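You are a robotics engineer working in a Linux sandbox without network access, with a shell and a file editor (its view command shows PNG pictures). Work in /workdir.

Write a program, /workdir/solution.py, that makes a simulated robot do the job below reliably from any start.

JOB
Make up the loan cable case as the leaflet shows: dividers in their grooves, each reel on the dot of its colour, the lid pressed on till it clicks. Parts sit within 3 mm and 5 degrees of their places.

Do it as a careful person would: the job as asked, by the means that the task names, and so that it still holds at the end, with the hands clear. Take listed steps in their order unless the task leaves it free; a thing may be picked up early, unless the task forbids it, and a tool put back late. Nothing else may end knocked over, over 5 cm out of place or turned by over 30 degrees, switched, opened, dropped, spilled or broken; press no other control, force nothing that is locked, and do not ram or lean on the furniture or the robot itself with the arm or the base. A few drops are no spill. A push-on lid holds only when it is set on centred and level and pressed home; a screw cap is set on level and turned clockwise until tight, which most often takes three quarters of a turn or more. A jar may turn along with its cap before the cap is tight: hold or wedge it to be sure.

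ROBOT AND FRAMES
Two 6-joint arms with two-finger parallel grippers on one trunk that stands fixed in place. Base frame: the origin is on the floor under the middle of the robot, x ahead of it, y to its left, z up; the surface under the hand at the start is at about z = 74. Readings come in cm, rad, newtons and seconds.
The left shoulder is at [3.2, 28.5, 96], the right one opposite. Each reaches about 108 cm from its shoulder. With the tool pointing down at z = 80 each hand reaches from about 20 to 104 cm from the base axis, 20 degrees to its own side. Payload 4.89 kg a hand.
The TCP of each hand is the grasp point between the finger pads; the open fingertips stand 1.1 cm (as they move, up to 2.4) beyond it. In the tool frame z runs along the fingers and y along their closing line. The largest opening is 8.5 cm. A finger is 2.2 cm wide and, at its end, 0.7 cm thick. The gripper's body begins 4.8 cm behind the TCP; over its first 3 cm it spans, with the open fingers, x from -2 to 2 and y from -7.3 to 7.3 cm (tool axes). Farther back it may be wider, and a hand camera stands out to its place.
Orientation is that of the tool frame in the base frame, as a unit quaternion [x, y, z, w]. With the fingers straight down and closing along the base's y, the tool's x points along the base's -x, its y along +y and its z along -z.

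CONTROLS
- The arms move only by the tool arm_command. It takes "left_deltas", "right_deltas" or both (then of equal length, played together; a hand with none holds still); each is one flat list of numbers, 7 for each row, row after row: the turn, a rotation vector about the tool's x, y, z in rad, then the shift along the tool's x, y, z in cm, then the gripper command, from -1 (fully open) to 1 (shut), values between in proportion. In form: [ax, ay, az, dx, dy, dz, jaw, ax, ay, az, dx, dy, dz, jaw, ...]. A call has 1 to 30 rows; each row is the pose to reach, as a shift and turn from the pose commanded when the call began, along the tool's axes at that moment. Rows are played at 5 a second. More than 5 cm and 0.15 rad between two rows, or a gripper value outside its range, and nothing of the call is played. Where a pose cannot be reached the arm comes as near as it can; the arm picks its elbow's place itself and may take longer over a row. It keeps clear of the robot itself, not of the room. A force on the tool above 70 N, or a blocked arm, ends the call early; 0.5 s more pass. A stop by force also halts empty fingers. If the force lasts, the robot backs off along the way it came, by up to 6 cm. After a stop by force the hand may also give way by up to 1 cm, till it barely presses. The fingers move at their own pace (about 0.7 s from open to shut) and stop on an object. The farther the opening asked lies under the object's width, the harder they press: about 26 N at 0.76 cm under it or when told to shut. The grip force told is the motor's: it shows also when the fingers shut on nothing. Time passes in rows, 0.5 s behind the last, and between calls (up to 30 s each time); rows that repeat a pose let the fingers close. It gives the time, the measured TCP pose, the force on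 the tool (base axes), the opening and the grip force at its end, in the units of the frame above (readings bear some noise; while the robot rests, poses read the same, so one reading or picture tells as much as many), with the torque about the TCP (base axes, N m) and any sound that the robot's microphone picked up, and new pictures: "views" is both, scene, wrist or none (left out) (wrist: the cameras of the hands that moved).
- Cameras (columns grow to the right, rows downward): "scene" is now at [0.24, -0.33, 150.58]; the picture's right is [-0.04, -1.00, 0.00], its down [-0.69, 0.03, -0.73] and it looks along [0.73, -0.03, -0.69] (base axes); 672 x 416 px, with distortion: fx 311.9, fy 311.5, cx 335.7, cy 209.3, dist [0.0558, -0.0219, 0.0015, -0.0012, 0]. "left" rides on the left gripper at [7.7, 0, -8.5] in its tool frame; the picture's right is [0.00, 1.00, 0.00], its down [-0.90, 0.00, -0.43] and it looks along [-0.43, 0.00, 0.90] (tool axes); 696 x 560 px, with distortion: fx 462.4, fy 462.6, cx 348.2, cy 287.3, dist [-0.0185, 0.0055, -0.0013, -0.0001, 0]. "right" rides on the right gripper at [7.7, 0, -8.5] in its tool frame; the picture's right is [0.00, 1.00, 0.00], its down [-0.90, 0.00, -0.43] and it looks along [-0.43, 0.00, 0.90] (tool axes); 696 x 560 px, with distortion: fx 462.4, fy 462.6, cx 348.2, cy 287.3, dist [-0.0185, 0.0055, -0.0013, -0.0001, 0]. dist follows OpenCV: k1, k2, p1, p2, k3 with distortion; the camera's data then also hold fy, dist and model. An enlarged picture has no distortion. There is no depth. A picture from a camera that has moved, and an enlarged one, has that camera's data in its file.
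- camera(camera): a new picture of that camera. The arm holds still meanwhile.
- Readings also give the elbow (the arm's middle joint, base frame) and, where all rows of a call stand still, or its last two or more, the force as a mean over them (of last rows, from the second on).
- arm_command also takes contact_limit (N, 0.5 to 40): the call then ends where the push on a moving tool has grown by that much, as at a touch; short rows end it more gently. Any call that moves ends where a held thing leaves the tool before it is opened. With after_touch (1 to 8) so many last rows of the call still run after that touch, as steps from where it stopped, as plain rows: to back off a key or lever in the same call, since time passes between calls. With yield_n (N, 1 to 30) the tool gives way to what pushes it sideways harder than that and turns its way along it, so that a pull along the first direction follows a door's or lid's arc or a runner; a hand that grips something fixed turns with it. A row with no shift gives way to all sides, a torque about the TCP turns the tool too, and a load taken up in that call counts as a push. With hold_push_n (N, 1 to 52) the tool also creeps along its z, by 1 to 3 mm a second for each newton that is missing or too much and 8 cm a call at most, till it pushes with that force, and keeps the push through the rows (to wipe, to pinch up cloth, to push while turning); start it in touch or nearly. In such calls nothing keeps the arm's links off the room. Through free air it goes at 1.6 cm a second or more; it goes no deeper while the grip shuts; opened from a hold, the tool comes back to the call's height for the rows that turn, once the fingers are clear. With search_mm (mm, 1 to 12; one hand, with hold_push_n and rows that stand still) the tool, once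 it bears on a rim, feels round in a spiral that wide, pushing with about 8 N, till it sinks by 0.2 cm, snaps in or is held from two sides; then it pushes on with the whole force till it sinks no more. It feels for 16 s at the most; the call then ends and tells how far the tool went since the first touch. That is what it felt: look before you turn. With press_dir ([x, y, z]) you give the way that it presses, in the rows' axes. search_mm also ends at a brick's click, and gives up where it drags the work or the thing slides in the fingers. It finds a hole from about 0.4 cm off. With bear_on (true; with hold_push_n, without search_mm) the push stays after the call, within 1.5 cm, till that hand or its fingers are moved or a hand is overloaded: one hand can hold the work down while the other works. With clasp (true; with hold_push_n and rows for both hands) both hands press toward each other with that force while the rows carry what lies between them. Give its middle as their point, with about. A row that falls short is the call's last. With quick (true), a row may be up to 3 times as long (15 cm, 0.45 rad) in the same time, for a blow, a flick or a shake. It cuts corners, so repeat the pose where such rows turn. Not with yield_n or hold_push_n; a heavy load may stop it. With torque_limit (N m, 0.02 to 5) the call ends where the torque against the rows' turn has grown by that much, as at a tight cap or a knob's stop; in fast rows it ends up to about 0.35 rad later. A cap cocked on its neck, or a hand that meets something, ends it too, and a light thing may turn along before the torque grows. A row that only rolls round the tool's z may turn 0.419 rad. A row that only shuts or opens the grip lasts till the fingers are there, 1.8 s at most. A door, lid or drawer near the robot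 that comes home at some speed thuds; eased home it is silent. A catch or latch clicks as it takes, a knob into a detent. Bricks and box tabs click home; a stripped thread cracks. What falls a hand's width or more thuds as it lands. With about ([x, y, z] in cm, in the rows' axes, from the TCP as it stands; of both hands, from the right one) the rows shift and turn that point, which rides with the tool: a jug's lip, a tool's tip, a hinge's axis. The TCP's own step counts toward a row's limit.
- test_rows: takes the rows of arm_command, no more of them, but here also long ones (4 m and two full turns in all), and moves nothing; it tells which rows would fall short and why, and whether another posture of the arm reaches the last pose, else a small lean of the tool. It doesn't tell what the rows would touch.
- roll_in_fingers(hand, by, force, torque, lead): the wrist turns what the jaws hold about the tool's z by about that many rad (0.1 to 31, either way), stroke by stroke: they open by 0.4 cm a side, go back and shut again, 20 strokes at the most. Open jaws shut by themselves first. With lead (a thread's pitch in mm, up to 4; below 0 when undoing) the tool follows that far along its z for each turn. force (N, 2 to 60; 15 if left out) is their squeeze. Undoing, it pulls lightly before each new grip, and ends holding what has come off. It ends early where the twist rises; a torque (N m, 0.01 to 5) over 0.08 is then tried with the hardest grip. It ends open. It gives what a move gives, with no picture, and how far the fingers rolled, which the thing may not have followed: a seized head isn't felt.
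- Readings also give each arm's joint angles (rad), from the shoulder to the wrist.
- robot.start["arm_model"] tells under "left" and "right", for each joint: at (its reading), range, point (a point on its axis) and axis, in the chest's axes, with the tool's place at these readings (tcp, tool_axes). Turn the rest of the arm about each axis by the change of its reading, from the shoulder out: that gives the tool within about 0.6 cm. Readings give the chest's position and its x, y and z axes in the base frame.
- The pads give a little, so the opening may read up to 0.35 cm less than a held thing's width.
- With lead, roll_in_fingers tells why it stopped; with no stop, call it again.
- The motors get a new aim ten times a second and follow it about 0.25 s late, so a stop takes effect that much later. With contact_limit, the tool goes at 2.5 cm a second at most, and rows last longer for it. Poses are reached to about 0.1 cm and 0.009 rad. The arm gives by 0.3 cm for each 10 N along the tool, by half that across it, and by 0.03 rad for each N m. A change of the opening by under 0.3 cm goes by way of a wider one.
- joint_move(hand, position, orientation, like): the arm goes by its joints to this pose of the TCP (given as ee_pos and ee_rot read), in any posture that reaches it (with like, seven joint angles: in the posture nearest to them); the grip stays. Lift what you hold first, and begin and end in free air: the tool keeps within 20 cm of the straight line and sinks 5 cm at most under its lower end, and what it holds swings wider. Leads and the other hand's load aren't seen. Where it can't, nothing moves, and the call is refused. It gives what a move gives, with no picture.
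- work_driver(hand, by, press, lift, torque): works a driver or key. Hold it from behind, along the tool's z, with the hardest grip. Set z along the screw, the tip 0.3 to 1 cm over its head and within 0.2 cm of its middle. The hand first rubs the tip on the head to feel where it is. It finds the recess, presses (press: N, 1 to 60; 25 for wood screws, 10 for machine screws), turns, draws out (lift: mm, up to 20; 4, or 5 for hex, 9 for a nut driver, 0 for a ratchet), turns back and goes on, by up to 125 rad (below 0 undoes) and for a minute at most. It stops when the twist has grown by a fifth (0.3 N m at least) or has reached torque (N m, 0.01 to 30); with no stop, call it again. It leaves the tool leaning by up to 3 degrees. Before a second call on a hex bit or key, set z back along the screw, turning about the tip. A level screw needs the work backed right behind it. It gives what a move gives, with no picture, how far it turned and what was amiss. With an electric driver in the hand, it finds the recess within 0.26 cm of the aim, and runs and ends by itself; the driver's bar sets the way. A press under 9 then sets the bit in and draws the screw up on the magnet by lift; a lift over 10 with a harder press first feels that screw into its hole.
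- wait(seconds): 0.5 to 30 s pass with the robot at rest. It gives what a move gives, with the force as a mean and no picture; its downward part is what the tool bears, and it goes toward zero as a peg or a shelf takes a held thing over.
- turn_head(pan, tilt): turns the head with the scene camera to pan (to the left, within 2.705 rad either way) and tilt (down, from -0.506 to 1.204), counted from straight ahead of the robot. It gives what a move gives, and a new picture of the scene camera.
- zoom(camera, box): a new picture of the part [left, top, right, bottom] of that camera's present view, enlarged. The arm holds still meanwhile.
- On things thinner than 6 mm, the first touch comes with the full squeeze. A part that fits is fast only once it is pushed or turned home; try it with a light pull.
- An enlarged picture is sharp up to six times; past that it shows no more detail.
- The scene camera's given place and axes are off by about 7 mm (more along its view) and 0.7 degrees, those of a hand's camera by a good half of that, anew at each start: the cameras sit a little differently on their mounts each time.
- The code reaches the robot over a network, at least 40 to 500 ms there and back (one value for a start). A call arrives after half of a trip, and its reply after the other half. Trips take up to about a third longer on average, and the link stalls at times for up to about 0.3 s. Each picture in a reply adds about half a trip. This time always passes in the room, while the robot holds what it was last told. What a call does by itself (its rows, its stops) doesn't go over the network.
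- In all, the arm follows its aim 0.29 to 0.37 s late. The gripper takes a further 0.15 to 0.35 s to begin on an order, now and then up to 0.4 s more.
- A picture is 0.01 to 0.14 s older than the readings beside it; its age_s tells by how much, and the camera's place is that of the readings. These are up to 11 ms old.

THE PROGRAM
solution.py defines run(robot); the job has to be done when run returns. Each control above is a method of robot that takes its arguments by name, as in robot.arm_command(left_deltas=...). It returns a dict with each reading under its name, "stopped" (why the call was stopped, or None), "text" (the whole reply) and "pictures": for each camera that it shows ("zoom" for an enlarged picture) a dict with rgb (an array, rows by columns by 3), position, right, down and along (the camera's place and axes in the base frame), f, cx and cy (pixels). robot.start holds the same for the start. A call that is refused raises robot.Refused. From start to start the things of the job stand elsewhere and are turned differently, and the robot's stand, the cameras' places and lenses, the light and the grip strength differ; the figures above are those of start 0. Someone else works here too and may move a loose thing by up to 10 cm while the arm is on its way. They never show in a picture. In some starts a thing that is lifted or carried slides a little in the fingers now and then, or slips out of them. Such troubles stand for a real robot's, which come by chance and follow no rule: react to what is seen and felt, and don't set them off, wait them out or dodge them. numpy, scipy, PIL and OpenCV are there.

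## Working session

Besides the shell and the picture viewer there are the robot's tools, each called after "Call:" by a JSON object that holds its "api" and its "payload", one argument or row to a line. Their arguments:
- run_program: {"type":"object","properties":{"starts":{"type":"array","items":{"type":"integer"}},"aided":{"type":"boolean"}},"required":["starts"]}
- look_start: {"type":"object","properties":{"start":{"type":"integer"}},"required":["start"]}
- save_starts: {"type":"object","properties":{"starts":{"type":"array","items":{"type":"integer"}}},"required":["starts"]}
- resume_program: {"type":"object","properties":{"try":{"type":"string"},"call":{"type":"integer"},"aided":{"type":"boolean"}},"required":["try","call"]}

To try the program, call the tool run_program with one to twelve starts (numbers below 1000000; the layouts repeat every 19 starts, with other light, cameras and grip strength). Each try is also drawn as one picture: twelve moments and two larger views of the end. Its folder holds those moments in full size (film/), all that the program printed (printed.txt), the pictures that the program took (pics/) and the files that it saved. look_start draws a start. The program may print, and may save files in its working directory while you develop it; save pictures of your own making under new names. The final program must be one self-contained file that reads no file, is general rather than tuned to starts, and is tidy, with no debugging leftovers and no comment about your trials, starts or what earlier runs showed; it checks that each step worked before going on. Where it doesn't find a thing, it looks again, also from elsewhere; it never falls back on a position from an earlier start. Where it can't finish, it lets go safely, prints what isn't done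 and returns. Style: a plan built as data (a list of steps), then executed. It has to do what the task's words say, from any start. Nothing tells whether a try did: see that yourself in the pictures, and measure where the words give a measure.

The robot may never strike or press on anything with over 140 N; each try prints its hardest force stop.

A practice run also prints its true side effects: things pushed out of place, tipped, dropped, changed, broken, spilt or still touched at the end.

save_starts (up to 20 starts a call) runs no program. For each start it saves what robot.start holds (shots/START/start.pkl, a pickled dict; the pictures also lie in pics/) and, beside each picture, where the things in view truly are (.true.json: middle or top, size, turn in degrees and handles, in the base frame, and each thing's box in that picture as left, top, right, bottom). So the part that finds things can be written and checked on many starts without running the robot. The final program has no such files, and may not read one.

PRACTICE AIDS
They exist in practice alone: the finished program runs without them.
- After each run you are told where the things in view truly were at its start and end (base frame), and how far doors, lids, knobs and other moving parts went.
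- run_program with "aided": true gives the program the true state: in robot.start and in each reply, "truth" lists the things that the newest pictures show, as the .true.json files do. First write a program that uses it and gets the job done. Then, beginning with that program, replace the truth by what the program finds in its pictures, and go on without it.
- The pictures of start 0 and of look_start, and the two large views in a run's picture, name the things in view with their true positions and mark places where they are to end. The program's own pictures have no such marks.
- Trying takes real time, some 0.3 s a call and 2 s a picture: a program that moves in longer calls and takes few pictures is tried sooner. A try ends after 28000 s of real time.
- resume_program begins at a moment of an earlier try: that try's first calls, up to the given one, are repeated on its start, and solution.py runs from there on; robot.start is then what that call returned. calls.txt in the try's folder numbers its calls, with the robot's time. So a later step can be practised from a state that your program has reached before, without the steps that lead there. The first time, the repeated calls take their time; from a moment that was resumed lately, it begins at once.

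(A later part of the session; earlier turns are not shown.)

Call:
{"api": "run_program", "payload": {
  "starts": [0],
  "aided": true
}}

```text
start 0: the program ran to its end; ended at 23 s after 18 calls; force stops 0; side effects: none; picture: runs/002_start0/film.png
truly, at the start (base frame, cm): loan cable case middle [84.4, -0.9, 75.8], turned -102.0 degrees; yellow cable reel middle [71.0, -36.0, 75.4], turned -165.0 degrees; green cable reel middle [81.5, -21.0, 75.4], turned -50.0 degrees; white cable reel middle [70.7, -20.1, 75.4], turned 60.0 degrees; blue cable reel middle [91.9, -32.5, 75.4], turned 148.0 degrees; orange cable reel middle [95.9, -20.4, 75.4], turned -127.0 degrees; red cable reel middle [80.1, -35.8, 75.4], turned -27.0 degrees; long divider middle [78.0, 23.9, 76.5], turned -65.0 degrees; short divider middle [69.8, 20.2, 76.5], turned -65.0 degrees; short divider middle [73.9, 22.0, 76.5], turned -65.0 degrees; clear case lid middle [93.0, 23.7, 75.3], turned -101.0 degrees; divider stand middle [73.9, 22.0, 75.0], turned -65.0 degrees
truly, at the end (base frame, cm): loan cable case middle [84.4, -0.9, 75.8], turned -102.0 degrees; yellow cable reel middle [71.0, -36.0, 75.4], turned -165.0 degrees; green cable reel middle [81.5, -21.0, 75.4], turned -50.0 degrees; white cable reel middle [70.7, -20.1, 75.4], turned 60.0 degrees; blue cable reel middle [91.9, -32.5, 75.4], turned 148.0 degrees; orange cable reel middle [95.9, -20.4, 75.4], turned -127.0 degrees; red cable reel middle [80.1, -35.8, 75.4], turned -27.0 degrees; long divider middle [78.0, 23.9, 76.5], turned -65.0 degrees; short divider middle [69.8, 20.2, 76.5], turned -65.0 degrees; short divider middle [73.9, 22.0, 76.5], turned -65.0 degrees; clear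 case lid middle [93.0, 23.7, 75.3], turned -101.0 degrees; divider stand middle [73.9, 22.0, 75.0], turned -65.0 degrees; leaflet middle [116.2, -5.6, 87.3], turned -91.0 degrees
es: [0.065, 1.169, 0.0, 0.414, 1.58, 1.573, -0.126]
left_elbow: [44.86, 38.77, 112.55]
right_ee_pos: [75.25, -27.87, 88.14]
right_ee_rot: [-0.001, 1.0, 0.0, -0.002]
right_ft_force: [0.4, 0.3, 0.3]
right_ft_torque: [0.01, 0.01, 0.0]
right_gripper_width: 8.52
right_finger_force: 0.0
right_joint angles: [0.01, 0.621, 0.0, 1.433, 2.049, 1.571, 0.009]
right_elbow: [30.54, -40.88, 130.68]
right joints allow a turn about the tool's z of: [2.967, -2.967]
chest position: [0.0, 0.01, 96.0]
chest axes: [[1.0, 0.0001, -0.0001], [-0.0001, 1.0, -0.0001], [0.0001, 0.0001, 1.0]]
head pan, tilt: [-0.037, 0.757]
time: 21.5
left_ee_pos: [92.66, 20.22, 88.65]
left_ee_rot: [0.086, 0.996, 0.0, -0.03]
left_ft_force: [-0.7, 0.4, -1.0]
left_ft_torque: [-0.03, 0.01, 0.01]
left_gripper_width: 8.53
left_finger_force: 0.0
left_joint angles: [0.096, 1.332, 0.0, 0.049, 1.323, 1.569, -0.077]
left_elbow: [47.1, 37.42, 105.81]
left hand out of reach, approached as far as the arm can: row 1 (row 1: joint 3 at its end (1 is at the shoulder); short by 0.6 cm and 0.017 rad)
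right_ee_pos: [75.18, -27.88, 88.13]
right_ee_rot: [-0.001, 1.0, 0.001, -0.001]
right_ft_force: [0.1, 1.1, -0.1]
right_ft_torque: [-0.01, 0.02, -0.02]
right_gripper_width: 8.52
right_finger_force: 0.0
right_joint angles: [0.01, 0.62, 0.0, 1.436, 2.054, 1.569, 0.009]
right_elbow: [30.57, -41.34, 130.44]
left joints allow a turn about the tool's z of: [2.967, -3.142]
chest position: [-0.01, 0.0, 96.0]
chest axes: [[1.0, 0.0, 0.0], [0.0, 1.0, 0.0], [0.0, 0.0, 1.0]]
head pan, tilt: [-0.037, 0.757]
time: 22.5
left_ee_pos: [92.58, 20.12, 88.66]
left_ee_rot: [0.086, 0.996, 0.0, -0.031]
left_ft_force: [0.1, -0.3, 0.3]
left_ft_torque: [0.01, 0.0, -0.02]
left_gripper_width: 8.53
left_finger_force: 0.1
left_joint angles: [0.096, 1.323, 0.0, 0.066, 1.33, 1.569, -0.077]
left_elbow: [46.91, 37.24, 106.14]
left hand out of reach, approached as far as the arm can: row 1 (row 1: joint 3 at its end (1 is at the shoulder); short by 2.6 cm and 0.122 rad)
right_ee_pos: [75.18, -27.9, 88.14]
right_ee_rot: [-0.001, 1.0, 0.001, -0.001]
right_ft_force: [0.3, 0.2, 0.4]
right_ft_torque: [-0.02, -0.02, 0.01]
right_gripper_width: 8.52
right_finger_force: 0.1
right_joint angles: [0.009, 0.62, 0.0, 1.436, 2.054, 1.569, 0.009]
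right_elbow: [30.57, -41.34, 130.44]
left joints allow a turn about the tool's z of: [2.967, -3.142]
chest position: [-0.01, 0.0, 96.0]
chest axes: [[1.0, 0.0, 0.0], [0.0, 1.0, 0.0], [0.0, 0.0, 1.0]]
head pan, tilt: [-0.037, 0.757]
```

```bash
cd /workdir; ls runs/002_start0 runs/002_start0/pics; cat runs/002_start0/calls.txt | cut -c1-200; grep -E "^time|left_ee|reach|left_joint" runs/002_start0/printed.txt; head -c 3000 runs/002_start0/printed.txt
```

```text
runs/002_start0:
calls.txt
film
film.png
pics
printed.txt
solution.py

runs/002_start0/pics:
000_left.json
000_left.png
000_right.json
000_right.png
000_scene.json
000_scene.png
001_zoom.json
001_zoom.png
002_zoom.json
002_zoom.png
003_zoom.json
003_zoom.png
004_zoom.json
004_zoom.png
005_zoom.json
005_zoom.png
006_zoom.json
006_zoom.png
007_zoom.json
007_zoom.png
008_left.json
008_left.png
009_left.json
009_left.png
011_zoom.json
011_zoom.png
012_left.json
012_left.png
013_zoom.json
013_zoom.png
014_left.json
014_left.png
016_left.json
016_left.png
017_left.json
017_left.png
019_right.json
019_right.png
020_left.json
020_left.png
021_left.json
021_left.png
1 0.1 s zoom
2 0.2 s zoom
3 0.3 s zoom
4 0.5 s zoom
5 0.6 s zoom
6 0.7 s zoom
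7 0.8 s zoom
8 3.8 s arm_command
9 5.4 s arm_command
10 5.5 s zoom
11 9.1 s arm_command
12 9.2 s zoom
13 11.6 s arm_command
14 15.4 s arm_command
15 17.9 s arm_command
16 20.1 s arm_command
17 21.5 s arm_command
18 22.5 s arm_command
dict_keys(['stopped', 'text', 'time', 'left_ee_pos', 'left_ee_rot', 'left_ft_force', 'left_ft_torque', 'left_gripper_width', 'left_finger_force', 'left_joint angles', 'left_elbow', 'right_ee_pos', 'right_ee_rot', 'right_ft_force', 'right_ft_torque', 'right_gripper_width', 'right_finger_force', 'right_joint angles', 'right_elbow', 'chest position', 'chest axes', 'head pan, tilt', 'truth', 'pictures', 'arm_model']) [{'name': 'loan cable case', 'centre': [84.4, -0.9, 75.8], 'size': [20.2, 13.6, 3.6], 'yaw': -102.0, 'tilt': 0, 'foot_top_z': [74.0, 77.6]}, {'name': 'yellow cable reel', 'centre': [71.0, -36.0, 75.4], 'size': [5.8, 5.8, 2.9], 'yaw': -165.0, 'tilt': 0, 'foot_top_z': [74.0, 76.9]}, {'name': 'green cable reel', 'centre': [81.5, -21.0, 75.4], 'size': [5.8, 5.8, 2.9], 'yaw': -50.0, 'tilt': 0, 'foot_top_z': [74.0, 76.9]}, {'name': 'white cable reel', 'centre': [70.7, -20.1, 75.4], 'size': [5.8, 5.8, 2.9], 'yaw': 60.0, 'tilt': 0, 'foot_top_z': [74.0, 76.9]}, {'name': 'blue cable reel', 'centre': [91.9, -32.5, 75.4], 'size': [5.8, 5.8, 2.9], 'yaw': 148.0, 'tilt': 0, 'foot_top_z': [74.0, 76.9]}, {'name': 'orange cable reel', 'centre': [95.9, -20.4, 75.4], 'size': [5.8, 5.8, 2.9], 'yaw': -127.0, 'tilt': 0, 'foot_top_z': [74.0, 76.9]}, {'name': 'red cable reel', 'centre': [80.1, -35.8, 75.4], 'size': [5.8, 5.8, 2.9], 'yaw': -27.0, 'tilt': 0, 'foot_top_z': [74.0, 76.9]}, {'name': 'long divider', 'centre': [78.0, 23.9, 76.5], 'size': [19.5, 0.3, 2.6], 'yaw': -65.0, 'tilt': 0, 'foot_top_z': [75.2, 77.8]}, {'name': 'short divider', 'centre': [69.8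, 20.2, 76.5], 'size': [12.9, 0.3, 2.6], 'yaw': -65.0, 'tilt': 0, 'foot_top_z': [75.2, 77.8]}, {'name': 'short divider', 'centre': [73.9, 22.0, 76.5], 'size': [12.9, 0.3, 2.6], 'yaw': -65.0, 'tilt': 0, 'foot_top_z': [75.2, 77.8]}, {'name': 'clear case lid', 'centre': [93.0, 23.7, 75.3], 'size': [20.9, 14.3, 2.6], 'yaw': -101.0, 'tilt': 0, 'foot_top_z': [74.0, 76.6]}, {'name': 'divider stand', 'centre': [73.9, 22.0, 75.0], 'size': [12.0, 12.0, 2.0], 'yaw': -65.0, 'tilt': 0, 'foot_top_z': [74.0, 76.0]}]
time: 3.8
left_ee_pos: [84.12, 0.15, 94.99]
left_ee_rot: [0.1, 0.971, -0.024, 0.214]
left_joint angles: [0.358, 0.827, 0.0, 1.052, 2.311, 1.632, 0.138]
time: 5.4
left_ee_pos: [83.92, -0.08, 87.0]
left_ee_rot: [0.105, 0.994, 0.002, 0.003]
left_joint angles: [0.344, 1.126, 0.0, 0.524, 1.655, 1.576, 0.133]
time: 9.1
left_ee_pos: [84.02, -0.0, 87.03]
left_ee_rot: [-0.629, 0.778, 0.001, -0.001]
left_joint angles: [0.342, 1.134, 0.0, 0.508, 1.641, 1.571, 1.702]
time: 11.6
left_ee_pos: [73.93, 22.05, 88.08]
left_ee_rot: [-0.216, 0.976, -0.003, 0.002]
left_joint angles: [0.093, 0.621, 0.0, 1.436, 2.063, 1.566, 0.529]
time: 15.4
left_ee_pos: [73.95, 21.86, 87.94]
left_ee_rot: [0.537, 0.844, 0.001, -0.003]
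left_joint angles: [0.099, 0.628, 0.0, 1.426, 2.051, 1.574, -1.035]
time: 17.9
left_ee_pos: [93.22, 22.94, 87.82]
left_ee_rot: [0.095, 0.995, 0.001, -0.003]
left_joint angles: [0.065, 1.171, 0.0, 0.41, 1.578, 1.573, -0.126]
time: 20.1
left_ee_pos: [93.22, 22.97, 87.85]
left_ee_rot: [0.095, 0.995, 0.001, -0.002]
left_joint angles: [0.065, 1.169, 0.0, 0.414, 1.58, 1.573, -0.126]
time: 21.5
left_ee_pos: [92.66, 20.22, 88.65]
left_ee_rot: [0.086, 0.996, 0.0, -0.03]
left_joint angles: [0.096, 1.332, 0.0, 0.049, 1.323, 1.569, -0.077]
left hand out of reach, approached as far as the arm can: row 1 (row 1: joint 3 at its end (1 is at the shoulder); short by 0.6 cm and 0.017 rad)
time: 22.5
left_ee_pos: [92.58, 20.12, 88.66]
left_ee_rot: [0.086, 0.996, 0.0, -0.031]
left_joint angles: [0.096, 1.323, 0.0, 0.066, 1.33, 1.569, -0.077]
left hand out of reach, approached as far as the arm can: row 1 (row 1: joint 3 at its end (1 is at the shoulder); short by 2.6 cm and 0.122 rad)
dict_keys(['stopped', 'text', 'time', 'left_ee_pos', 'left_ee_rot', 'left_ft_force', 'left_ft_torque', 'left_gripper_width', 'left_finger_force', 'left_joint angles', 'left_elbow', 'right_ee_pos', 'right_ee_rot', 'right_ft_force', 'right_ft_torque', 'right_gripper_width', 'right_finger_force', 'right_joint angles', 'right_elbow', 'chest position', 'chest axes', 'head pan, tilt', 'truth', 'pictures', 'arm_model']) [{'name': 'loan cable case', 'centre': [84.4, -0.9, 75.8], 'size': [20.2, 13.6, 3.6], 'yaw': -102.0, 'tilt': 0, 'foot_top_z': [74.0, 77.6]}, {'name': 'yellow cable reel', 'centre': [71.0, -36.0, 75.4], 'size': [5.8, 5.8, 2.9], 'yaw': -165.0, 'tilt': 0, 'foot_top_z': [74.0, 76.9]}, {'name': 'green cable reel', 'centre': [81.5, -21.0, 75.4], 'size': [5.8, 5.8, 2.9], 'yaw': -50.0, 'tilt': 0, 'foot_top_z':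 [74.0, 76.9]}, {'name': 'white cable reel', 'centre': [70.7, -20.1, 75.4], 'size': [5.8, 5.8, 2.9], 'yaw': 60.0, 'tilt': 0, 'foot_top_z': [74.0, 76.9]}, {'name': 'blue cable reel', 'centre': [91.9, -32.5, 75.4], 'size': [5.8, 5.8, 2.9], 'yaw': 148.0, 'tilt': 0, 'foot_top_z': [74.0, 76.9]}, {'name': 'orange cable reel', 'centre': [95.9, -20.4, 75.4], 'size': [5.8, 5.8, 2.9], 'yaw': -127.0, 'tilt': 0, 'foot_top_z': [74.0, 76.9]}, {'name': 'red cable reel', 'centre': [80.1, -35.8, 75.4], 'size': [5.8, 5.8, 2.9], 'yaw': -27.0, 'tilt': 0, 'foot_top_z': [74.0, 76.9]}, {'name': 'long divider', 'centre': [78.0, 23.9, 76.5], 'size': [19.5, 0.3, 2.6], 'yaw': -65.0, 'tilt': 0, 'foot_top_z': [75.2, 77.8]}, {'name': 'short divider', 'centre': [69.8, 20.2, 76.5], 'size': [12.9, 0.3, 2.6], 'yaw': -65.0, 'tilt': 0, 'foot_top_z': [75.2, 77.8]}, {'name': 'short divider', 'centre': [73.9, 22.0, 76.5], 'size': [12.9, 0.3, 2.6], 'yaw': -65.0, 'tilt': 0, 'foot_top_z': [75.2, 77.8]}, {'name': 'clear case lid', 'centre': [93.0, 23.7, 75.3], 'size': [20.9, 14.3, 2.6], 'yaw': -101.0, 'tilt': 0, 'foot_top_z': [74.0, 76.6]}, {'name': 'divider stand', 'centre': [73.9, 22.0, 75.0], 'size': [12.0, 12.0, 2.0], 'yaw': -65.0, 'tilt': 0, 'foot_top_z': [74.0, 76.0]}]
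time: 3.8
left_ee_pos: [84.12, 0.15, 94.99]
left_ee_rot: [0.1, 0.971, -0.024, 0.214]
left_ft_force: [0.3, 0.2, 0.9]
left_ft_torque: [0.01, -0.02, -0.01]
left_gripper_width: 8.53
left_finger_force: 0.0
left_joint angles: [0.358, 0.827, 0.0, 1.052, 2.311, 1.632, 0.138]
left_elbow: [35.16, 30.19, 124.69]
right_ee_pos: [61.45, -39.6, 99.16]
right_ee_rot: [-0.001, 1.0, 0.001, -0.001]
right_ft_force: [0.3, -0.4, -0.2]
right_ft_torque: [-0.02, 0.0, 0.01]
right_gripper_width: 8.52
right_finger_force: 0.1
right_joint angles: [-0.201, 0.176, 0.0, 1.772, 1.946, 1.569, -0.202]
right_elbow: [13.45, -42.96, 137.91]
left joints allow a turn about the tool's z of: [3.142, -2.793]
chest position: [-0.01, 0.0, 96.0]
chest axes: [[1.0, -0.0001, 0.0], [0.0001, 1.0, 0.0], [0.0, 0.0, 1.0]]
head pan, tilt: [-0.037, 0.757]
time: 5.4
left_ee_pos: [83.92, -0.08, 87.0]
left_ee_rot: [0.105, 0.994, 0.002, 0.003]
left_ft_force: [0.1, -0.3, 0
```

View /workdir/runs/002_start0/film.png

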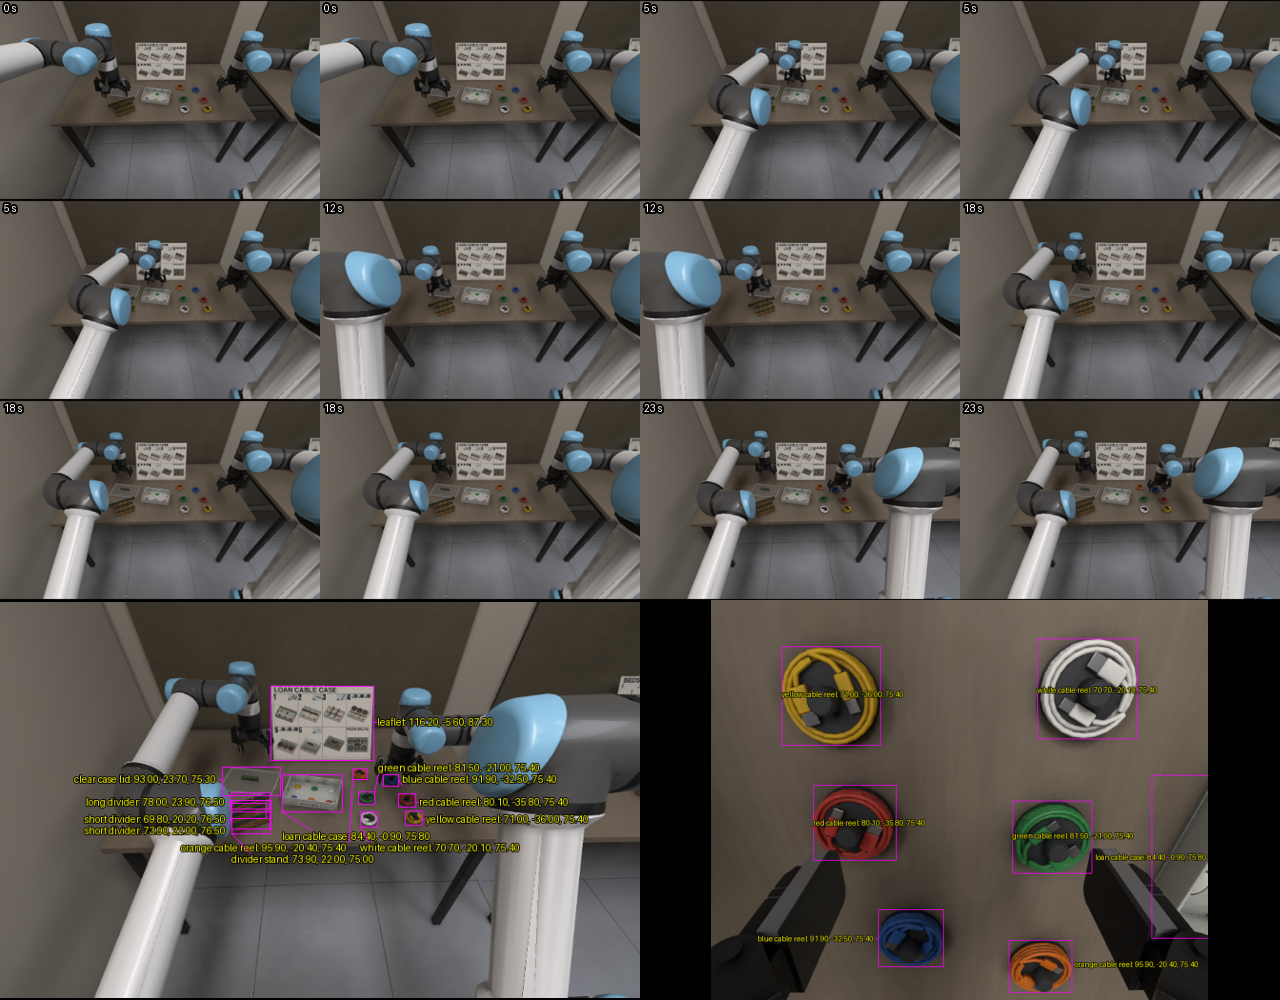

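View /workdir/runs/002_start0/pics/001_zoom.png

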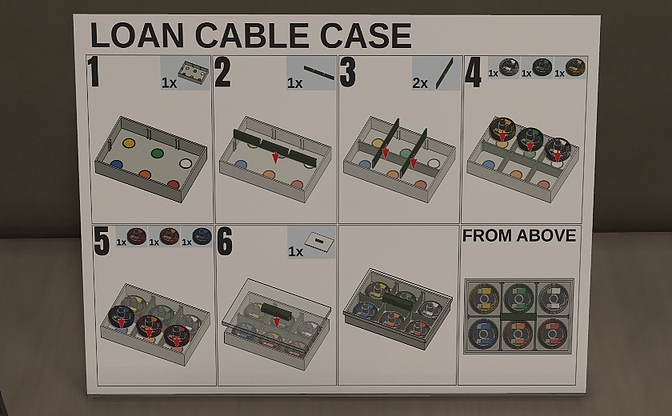

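View /workdir/runs/002_start0/pics/008_left.png

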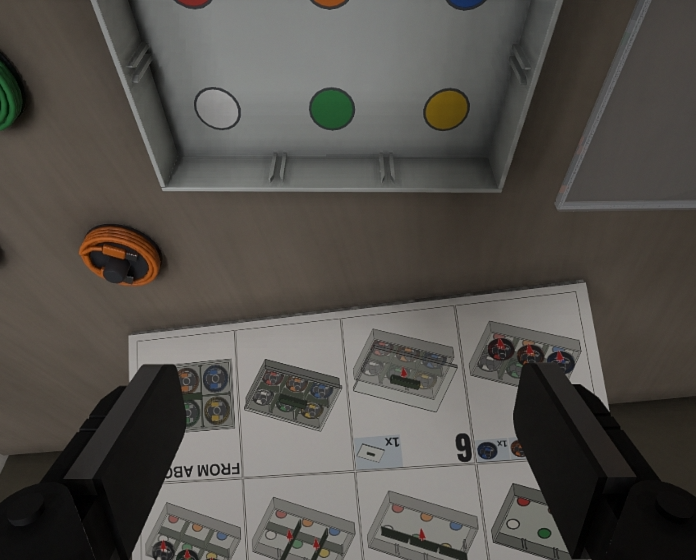

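View /workdir/runs/002_start0/pics/009_left.png

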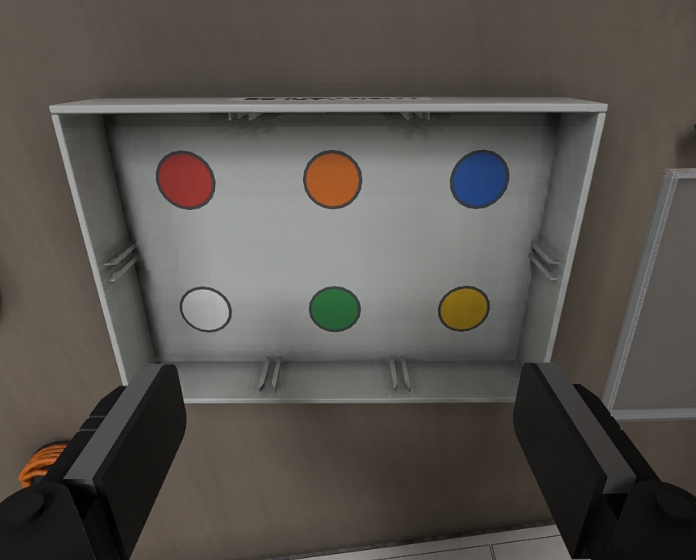

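View /workdir/runs/002_start0/pics/012_left.png

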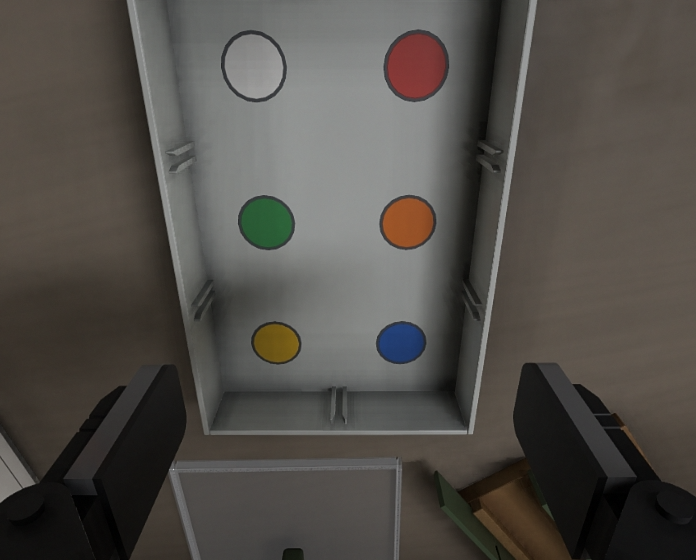

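View /workdir/runs/002_start0/pics/014_left.png

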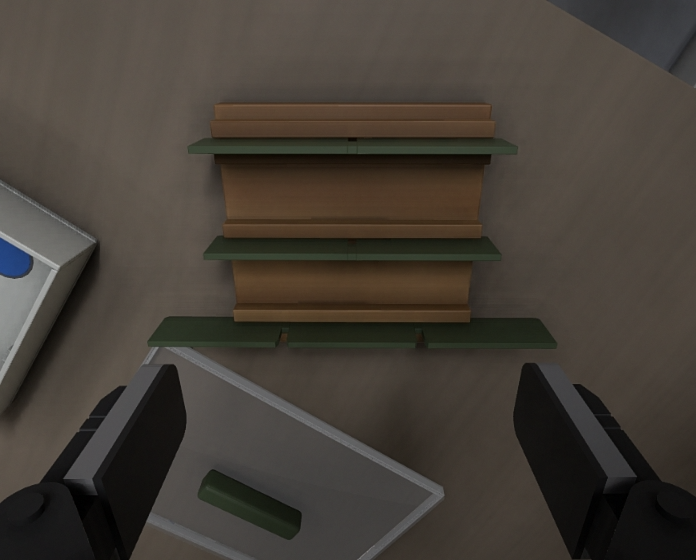

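View /workdir/runs/002_start0/pics/016_left.png

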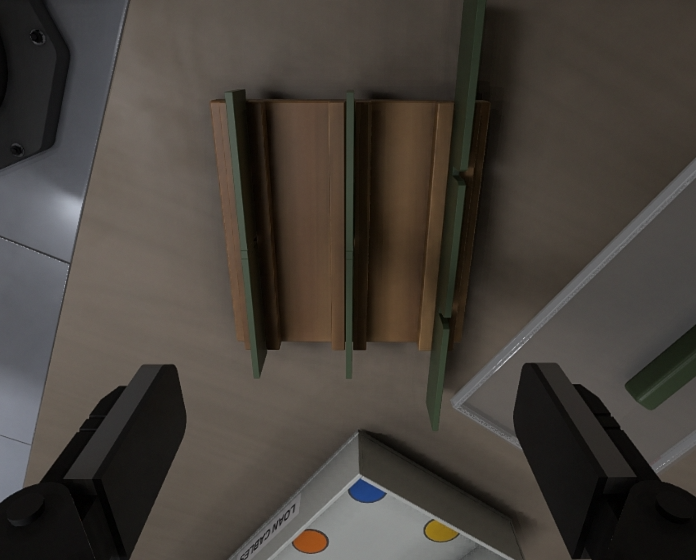

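View /workdir/runs/002_start0/pics/017_left.png

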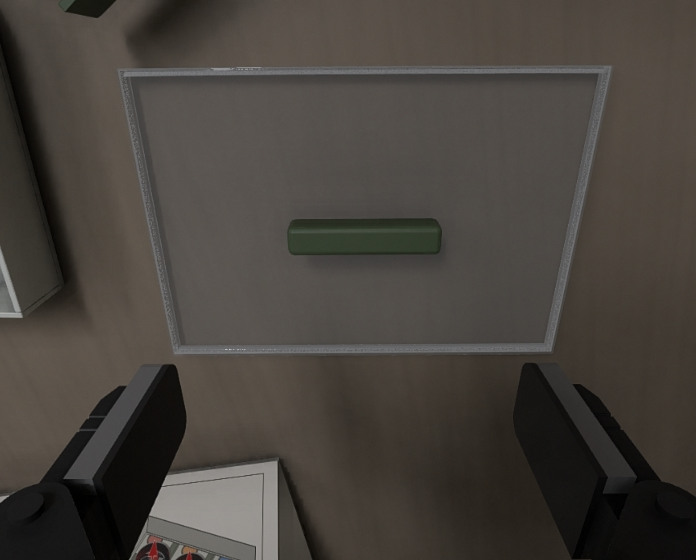

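```bash
cd /workdir; python3 -c "
import cv2,numpy as np
a=[cv2.imread(f'runs/002_start0/pics/00{i}_zoom.png') for i in (2,3,4,5)]
print([x.shape for x in a])
h=max(x.shape[0] for x in a);w=max(x.shape[1] for x in a)
a=[cv2.copyMakeBorder(x,0,h-x.shape[0],0,w-x.shape[1],0) for x in a]
cv2.imwrite('pics/a.png',np.vstack([np.hstack(a[:2]),np.hstack(a[2:])]))"; cat runs/002_start0/pics/011_zoom.json
```

```text
[(416, 672, 3), (416, 672, 3), (416, 672, 3), (416, 672, 3)]
{"position": [76.45, 1.55, 95.43], "right": [0.2119, 0.9773, 0.0049], "down": [0.8806, -0.1931, 0.4328], "along": [0.4239, -0.0874, -0.9015], "f": 920.4, "cx": 348.3, "cy": 295.0, "age_s": 0.086}
```

View /workdir/pics/a.png

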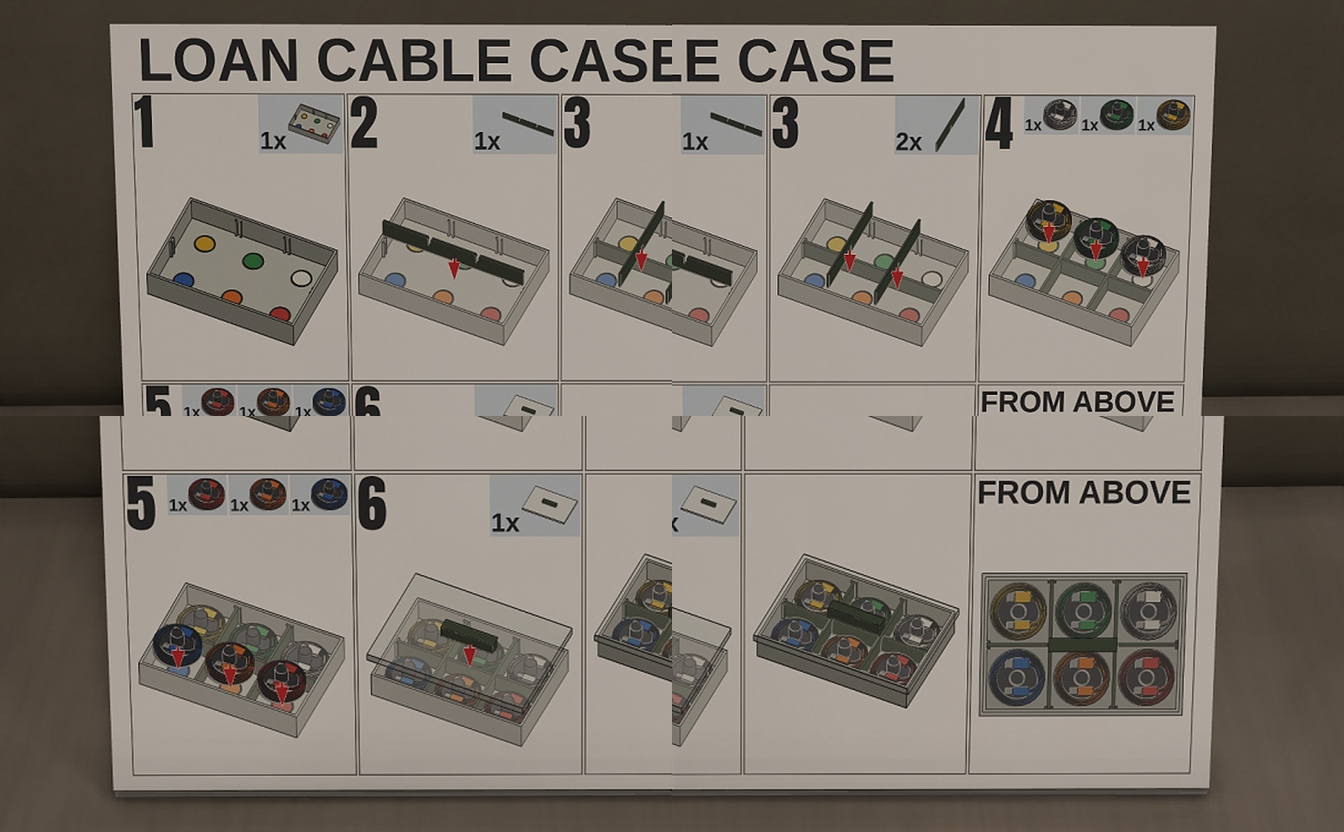

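View /workdir/runs/002_start0/pics/019_right.png

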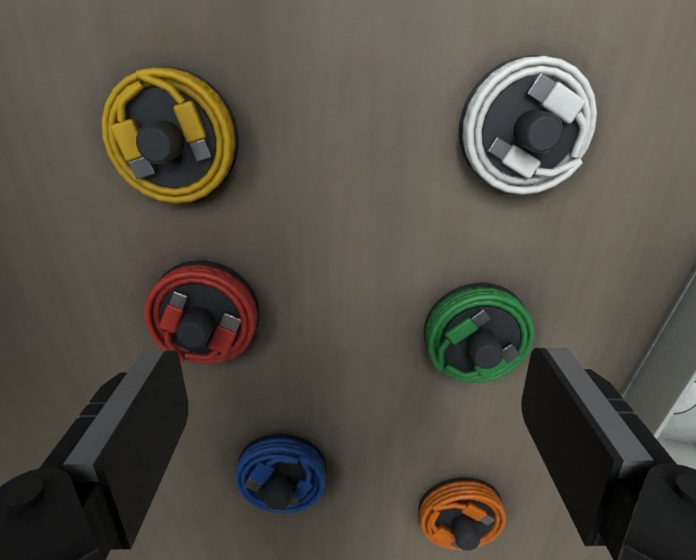

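Call:
{"api": "look_start", "payload": {
  "start": 5
}}

```text
time: 0.0
left_ee_pos: [62.24, 24.33, 105.98]
left_ee_rot: [0.0, 1.0, 0.0, 0.0]
left_ft_force: [-0.5, -0.4, 0.1]
left_ft_torque: [0.02, -0.01, 0.01]
left_gripper_width: 8.52
left_finger_force: 0.0
left_joint angles: [0.075, 0.211, 0.0, 1.55, 1.759, 1.571, 0.075]
left_elbow: [14.76, 40.26, 137.5]
right_ee_pos: [55.27, -27.96, 107.11]
right_ee_rot: [0.0, 1.0, 0.0, 0.0]
right_ft_force: [-0.5, 0.2, -0.6]
right_ft_torque: [-0.03, 0.02, 0.02]
right_gripper_width: 8.53
right_finger_force: 0.1
right_joint angles: [0.014, 0.023, 0.0, 1.733, 1.756, 1.571, 0.014]
right_elbow: [6.94, -41.18, 138.49]
chest position: [-0.0, -0.01, 96.0]
chest axes: [[1.0, 0.0, 0.0], [0.0, 1.0, 0.0], [0.0, 0.0, 1.0]]
head pan, tilt: [0.065, 0.77]
pictures: runs/003_start5/pics/000_scene.png, runs/003_start5/pics/000_right.png, runs/003_start5/pics/000_left.png
```

```bash
cd /workdir; python3 -c "
import cv2,numpy as np
rows=[]
ims=[cv2.resize(cv2.imread(f'shots/{i}/pics/000_scene.png')[70:260,200:480],None,fx=1.4,fy=1.4,interpolation=cv2.INTER_CUBIC) for i in range(19)]
ims.append(ims[0]*0)
cv2.imwrite('pics/a.png',np.vstack([np.hstack(ims[i:i+4]) for i in range(0,20,4)]))"
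```

```text
(no output)
```

View /workdir/pics/a.png

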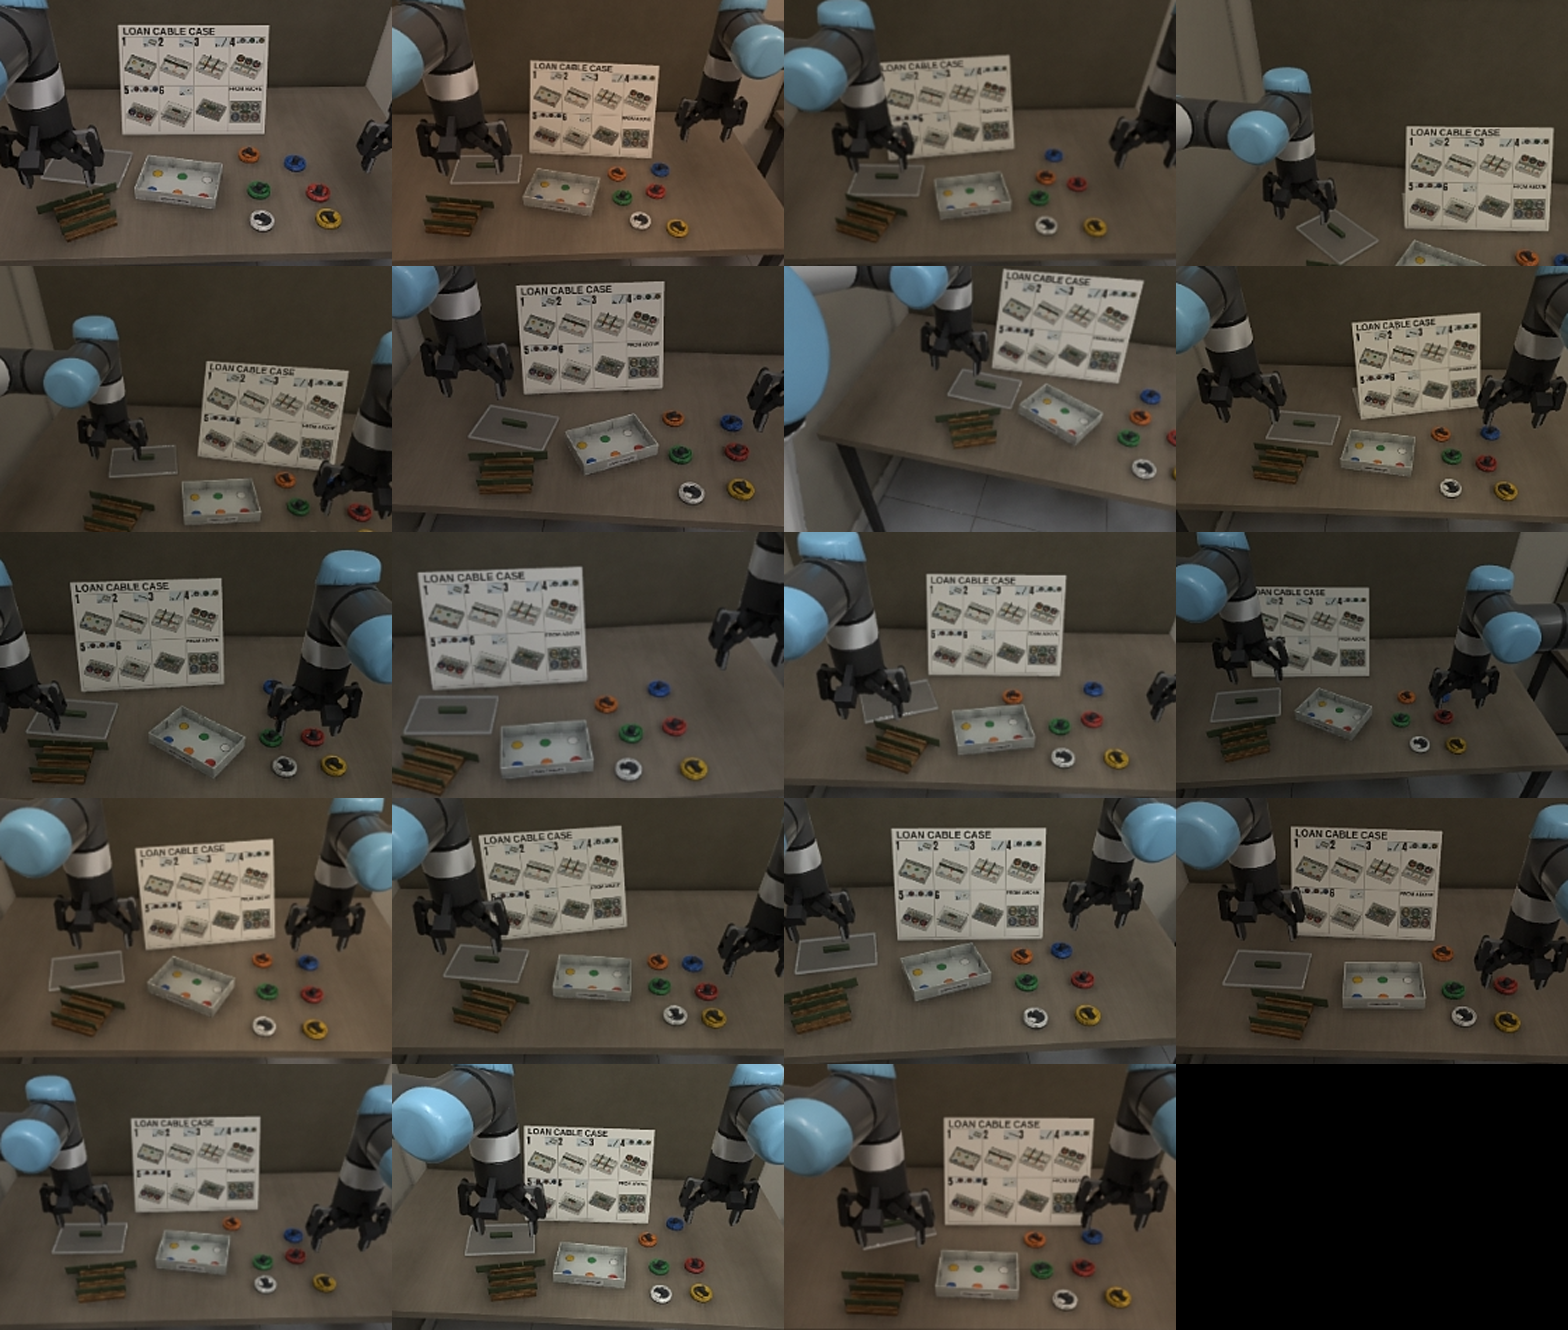

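```bash
cd /workdir; cat > t1.py <<'E'
import json,pickle,numpy as np,re
from scipy.spatial.transform import Rotation as Rot
np.set_printoptions(precision=4,suppress=True,linewidth=200)
for s in range(19):
    st=pickle.load(open(f'shots/{s}/start.pkl','rb'))
    for h in ('left','right'):
        p=st['pictures'][h]; R=Rot.from_quat(st[h+'_ee_rot']); t=np.array(st[h+'_ee_pos'])
        C=Rot.from_matrix(np.array([p['right'],p['down'],p['along']]).T)
        am=st['arm_model'][h]
        print(s,h[0],R.inv().apply(p['position']-t),(R.inv()*C).as_euler('xyz',degrees=True),p['f'],p['cx'],p['cy'],p['dist'][:2],p['rgb'].shape,np.array(am['tcp'])+[0,0,96]-t)
txt=open('runs/002_start0/printed.txt').read().split('\ntime: ')[1:]
for b,n in zip(txt,['008_left','009_left','012_left','014_left','016_left','017_left','019_right','020_left','021_left']):
    h=n[4:]
    t=np.array(eval(re.search(h+r'_ee_pos: (.*)',b).group(1)));R=Rot.from_quat(eval(re.search(h+r'_ee_rot: (.*)',b).group(1)))
    p=json.load(open(f'runs/002_start0/pics/{n}.json'))
    C=Rot.from_matrix(np.array([p['right'],p['down'],p['along']]).T)
    print(n,R.inv().apply(np.array(p['position'])-t),(R.inv()*C).as_euler('xyz',degrees=True))
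E
python3 t1.py
```

```text
0 l [ 7.63  0.03 -8.51] [-25.417    0.0954  90.0753] 462.4 348.2 287.3 [-0.0185  0.0055] (560, 696, 3) [0. 0. 0.]
0 r [ 7.5667  0.0619 -8.3948] [-25.4473   0.0788  90.1464] 462.4 348.2 287.3 [-0.0185  0.0055] (560, 696, 3) [ 0.   -0.01 -0.01]
1 l [ 7.69 -0.05 -8.48] [-25.5632  -0.1545  90.0379] 462.4 348.2 287.3 [-0.0185  0.0055] (560, 696, 3) [-0.01 -0.01  0.01]
1 r [ 7.68 -0.09 -8.42] [-25.5479  -0.1491  90.0338] 462.4 348.2 287.3 [-0.0185  0.0055] (560, 696, 3) [ 0.    0.01 -0.01]
2 l [ 7.73  0.02 -8.49] [-25.5067   0.0431  90.0017] 462.4 348.2 287.3 [-0.0185  0.0055] (560, 696, 3) [-0.01  0.02  0.  ]
2 r [ 7.78 -0.03 -8.42] [-25.4991   0.0503  89.9829] 462.4 348.2 287.3 [-0.0185  0.0055] (560, 696, 3) [ 0.   -0.01  0.  ]
3 l [ 7.65  0.02 -8.5 ] [-25.4735  -0.0381  90.0427] 462.4 348.2 287.3 [-0.0185  0.0055] (560, 696, 3) [ 0.01 -0.01  0.  ]
3 r [ 7.6   0.09 -8.4 ] [-25.4786  -0.0328  90.0281] 462.4 348.2 287.3 [-0.0185  0.0055] (560, 696, 3) [0. 0. 0.]
4 l [ 7.63  0.01 -8.47] [-25.5299  -0.0463  90.0376] 462.4 348.2 287.3 [-0.0185  0.0055] (560, 696, 3) [-0.01  0.   -0.02]
4 r [ 7.58  0.04 -8.4 ] [-25.5451  -0.0143  90.0689] 462.4 348.2 287.3 [-0.0185  0.0055] (560, 696, 3) [-0.01  0.    0.  ]
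5 l [ 7.74 -0.03 -8.47] [-25.435    0.0165  89.9784] 462.4 348.2 287.3 [-0.0185  0.0055] (560, 696, 3) [-0.02 -0.01  0.  ]
5 r [ 7.76  0.   -8.41] [-25.4427   0.0123  89.9909] 462.4 348.2 287.3 [-0.0185  0.0055] (560, 696, 3) [ 0.01  0.02 -0.01]
6 l [ 7.77  0.02 -8.5 ] [-25.4682   0.1672  90.0463] 462.4 348.2 287.3 [-0.0185  0.0055] (560, 696, 3) [-0.01  0.    0.  ]
6 r [ 7.81  0.01 -8.41] [-25.453    0.1796  90.0193] 462.4 348.2 287.3 [-0.0185  0.0055] (560, 696, 3) [0.01 0.   0.  ]
7 l [ 7.73  0.04 -8.48] [-25.5939   0.011   89.9797] 462.4 348.2 287.3 [-0.0185  0.0055] (560, 696, 3) [-0.01  0.   -0.01]
7 r [ 7.72  0.08 -8.41] [-25.5555   0.0175  90.011 ] 462.4 348.2 287.3 [-0.0185  0.0055] (560, 696, 3) [ 0.01  0.   -0.  ]
8 l [ 7.61  0.06 -8.48] [-25.6247   0.0113  89.9461] 462.4 348.2 287.3 [-0.0185  0.0055] (560, 696, 3) [ 0.    0.01 -0.01]
8 r [ 7.58  0.08 -8.4 ] [-25.6016   0.0408  89.9665] 462.4 348.2 287.3 [-0.0185  0.0055] (560, 696, 3) [0. 0. 0.]
9 l [ 7.74  0.01 -8.48] [-25.453   -0.0019  90.0609] 462.4 348.2 287.3 [-0.0185  0.0055] (560, 696, 3) [ 0.    0.01 -0.01]
9 r [ 7.78 -0.02 -8.41] [-25.435   -0.0005  90.0485] 462.4 348.2 287.3 [-0.0185  0.0055] (560, 696, 3) [-0.01  0.02 -0.01]
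10 l [ 7.7   0.09 -8.52] [-25.4734   0.0051  90.0352] 462.4 348.2 287.3 [-0.0185  0.0055] (560, 696, 3) [0.01 0.   0.01]
10 r [ 7.69  0.14 -8.44] [-25.4555   0.036   90.0368] 462.4 348.2 287.3 [-0.0185  0.0055] (560, 696, 3) [0.03 0.   0.02]
11 l [ 7.74  0.01 -8.48] [-25.4683  -0.0404  89.982 ] 462.4 348.2 287.3 [-0.0185  0.0055] (560, 696, 3) [ 0.    0.   -0.01]
11 r [ 7.8  -0.01 -8.39] [-25.4555  -0.0406  90.0034] 462.4 348.2 287.3 [-0.0185  0.0055] (560, 696, 3) [ 0.   -0.01 -0.01]
12 l [ 7.65 -0.06 -8.5 ] [-25.6015  -0.0108  89.9932] 462.4 348.2 287.3 [-0.0185  0.0055] (560, 696, 3) [-0.02 -0.01  0.  ]
12 r [ 7.57 -0.06 -8.39] [-25.5811  -0.0176  90.0011] 462.4 348.2 287.3 [-0.0185  0.0055] (560, 696, 3) [ 0.01  0.   -0.01]
13 l [ 7.63  0.05 -8.49] [-25.4606  -0.0515  90.0116] 462.4 348.2 287.3 [-0.0185  0.0055] (560, 696, 3) [0.01 0.01 0.  ]
13 r [ 7.57  0.1  -8.39] [-25.4606  -0.0461  90.0075] 462.4 348.2 287.3 [-0.0185  0.0055] (560, 696, 3) [ 0.01  0.   -0.02]
14 l [ 7.73  0.05 -8.5 ] [-25.4914  -0.0001  90.015 ] 462.4 348.2 287.3 [-0.0185  0.0055] (560, 696, 3) [-0.01  0.01 -0.01]
14 r [ 7.79  0.04 -8.43] [-25.4863  -0.0219  90.0257] 462.4 348.2 287.3 [-0.0185  0.0055] (560, 696, 3) [0. 0. 0.]
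15 l [ 7.66 -0.04 -8.29] [-25.5119  -0.0683  90.0696] 462.4 348.2 287.3 [-0.0185  0.0055] (560, 696, 3) [-0.02 -0.02 -0.01]
15 r [ 7.79 -0.04 -8.41] [-25.5195  -0.0452  90.0523] 462.4 348.2 287.3 [-0.0185  0.0055] (560, 696, 3) [ 0.    0.   -0.01]
16 l [ 7.71  0.06 -8.48] [-25.4939   0.0298  89.984 ] 462.4 348.2 287.3 [-0.0185  0.0055] (560, 696, 3) [0. 0. 0.]
16 r [ 7.73  0.08 -8.42] [-25.4991   0.0082  89.9797] 462.4 348.2 287.3 [-0.0185  0.0055] (560, 696, 3) [ 0.01 -0.01 -0.01]
17 l [ 7.75 -0.03 -8.51] [-25.4786  -0.0422  90.0401] 462.4 348.2 287.3 [-0.0185  0.0055] (560, 696, 3) [0.01 0.   0.01]
17 r [ 7.79 -0.07 -8.39] [-25.4606  -0.0291  90.0416] 462.4 348.2 287.3 [-0.0185  0.0055] (560, 696, 3) [ 0.    0.01 -0.02]
18 l [ 7.7  -0.05 -8.47] [-25.4862  -0.0861  89.9503] 462.4 348.2 287.3 [-0.0185  0.0055] (560, 696, 3) [ 0.    0.   -0.01]
18 r [ 7.7 -0.1 -8.4] [-25.4683  -0.0646  89.9818] 462.4 348.2 287.3 [-0.0185  0.0055] (560, 696, 3) [ 0.02 -0.02 -0.01]
008_left [ 7.6306  0.0172 -8.4772] [-25.4122   0.1145  90.1319]
009_left [ 7.6064  0.0605 -8.4922] [-25.3586   0.0161  90.1754]
012_left [ 7.6531 -0.0195 -8.5078] [-25.6109  -0.0068  90.1332]
014_left [ 7.6128  0.0328 -8.5203] [-25.3997   0.0526  90.1321]
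016_left [ 7.6912  0.0824 -8.4831] [-25.4695  -0.0223  90.0977]
017_left [ 7.6561  0.0439 -8.5229] [-25.4751   0.0807  90.0836]
019_right [ 7.5637  0.0651 -8.4298] [-25.4361   0.1205  90.1264]
020_left [ 7.6233  0.0491 -8.5101] [-25.4761   0.047   90.0923]
021_left [ 7.6355  0.028  -8.4751] [-25.4593   0.0545  90.0912]
```

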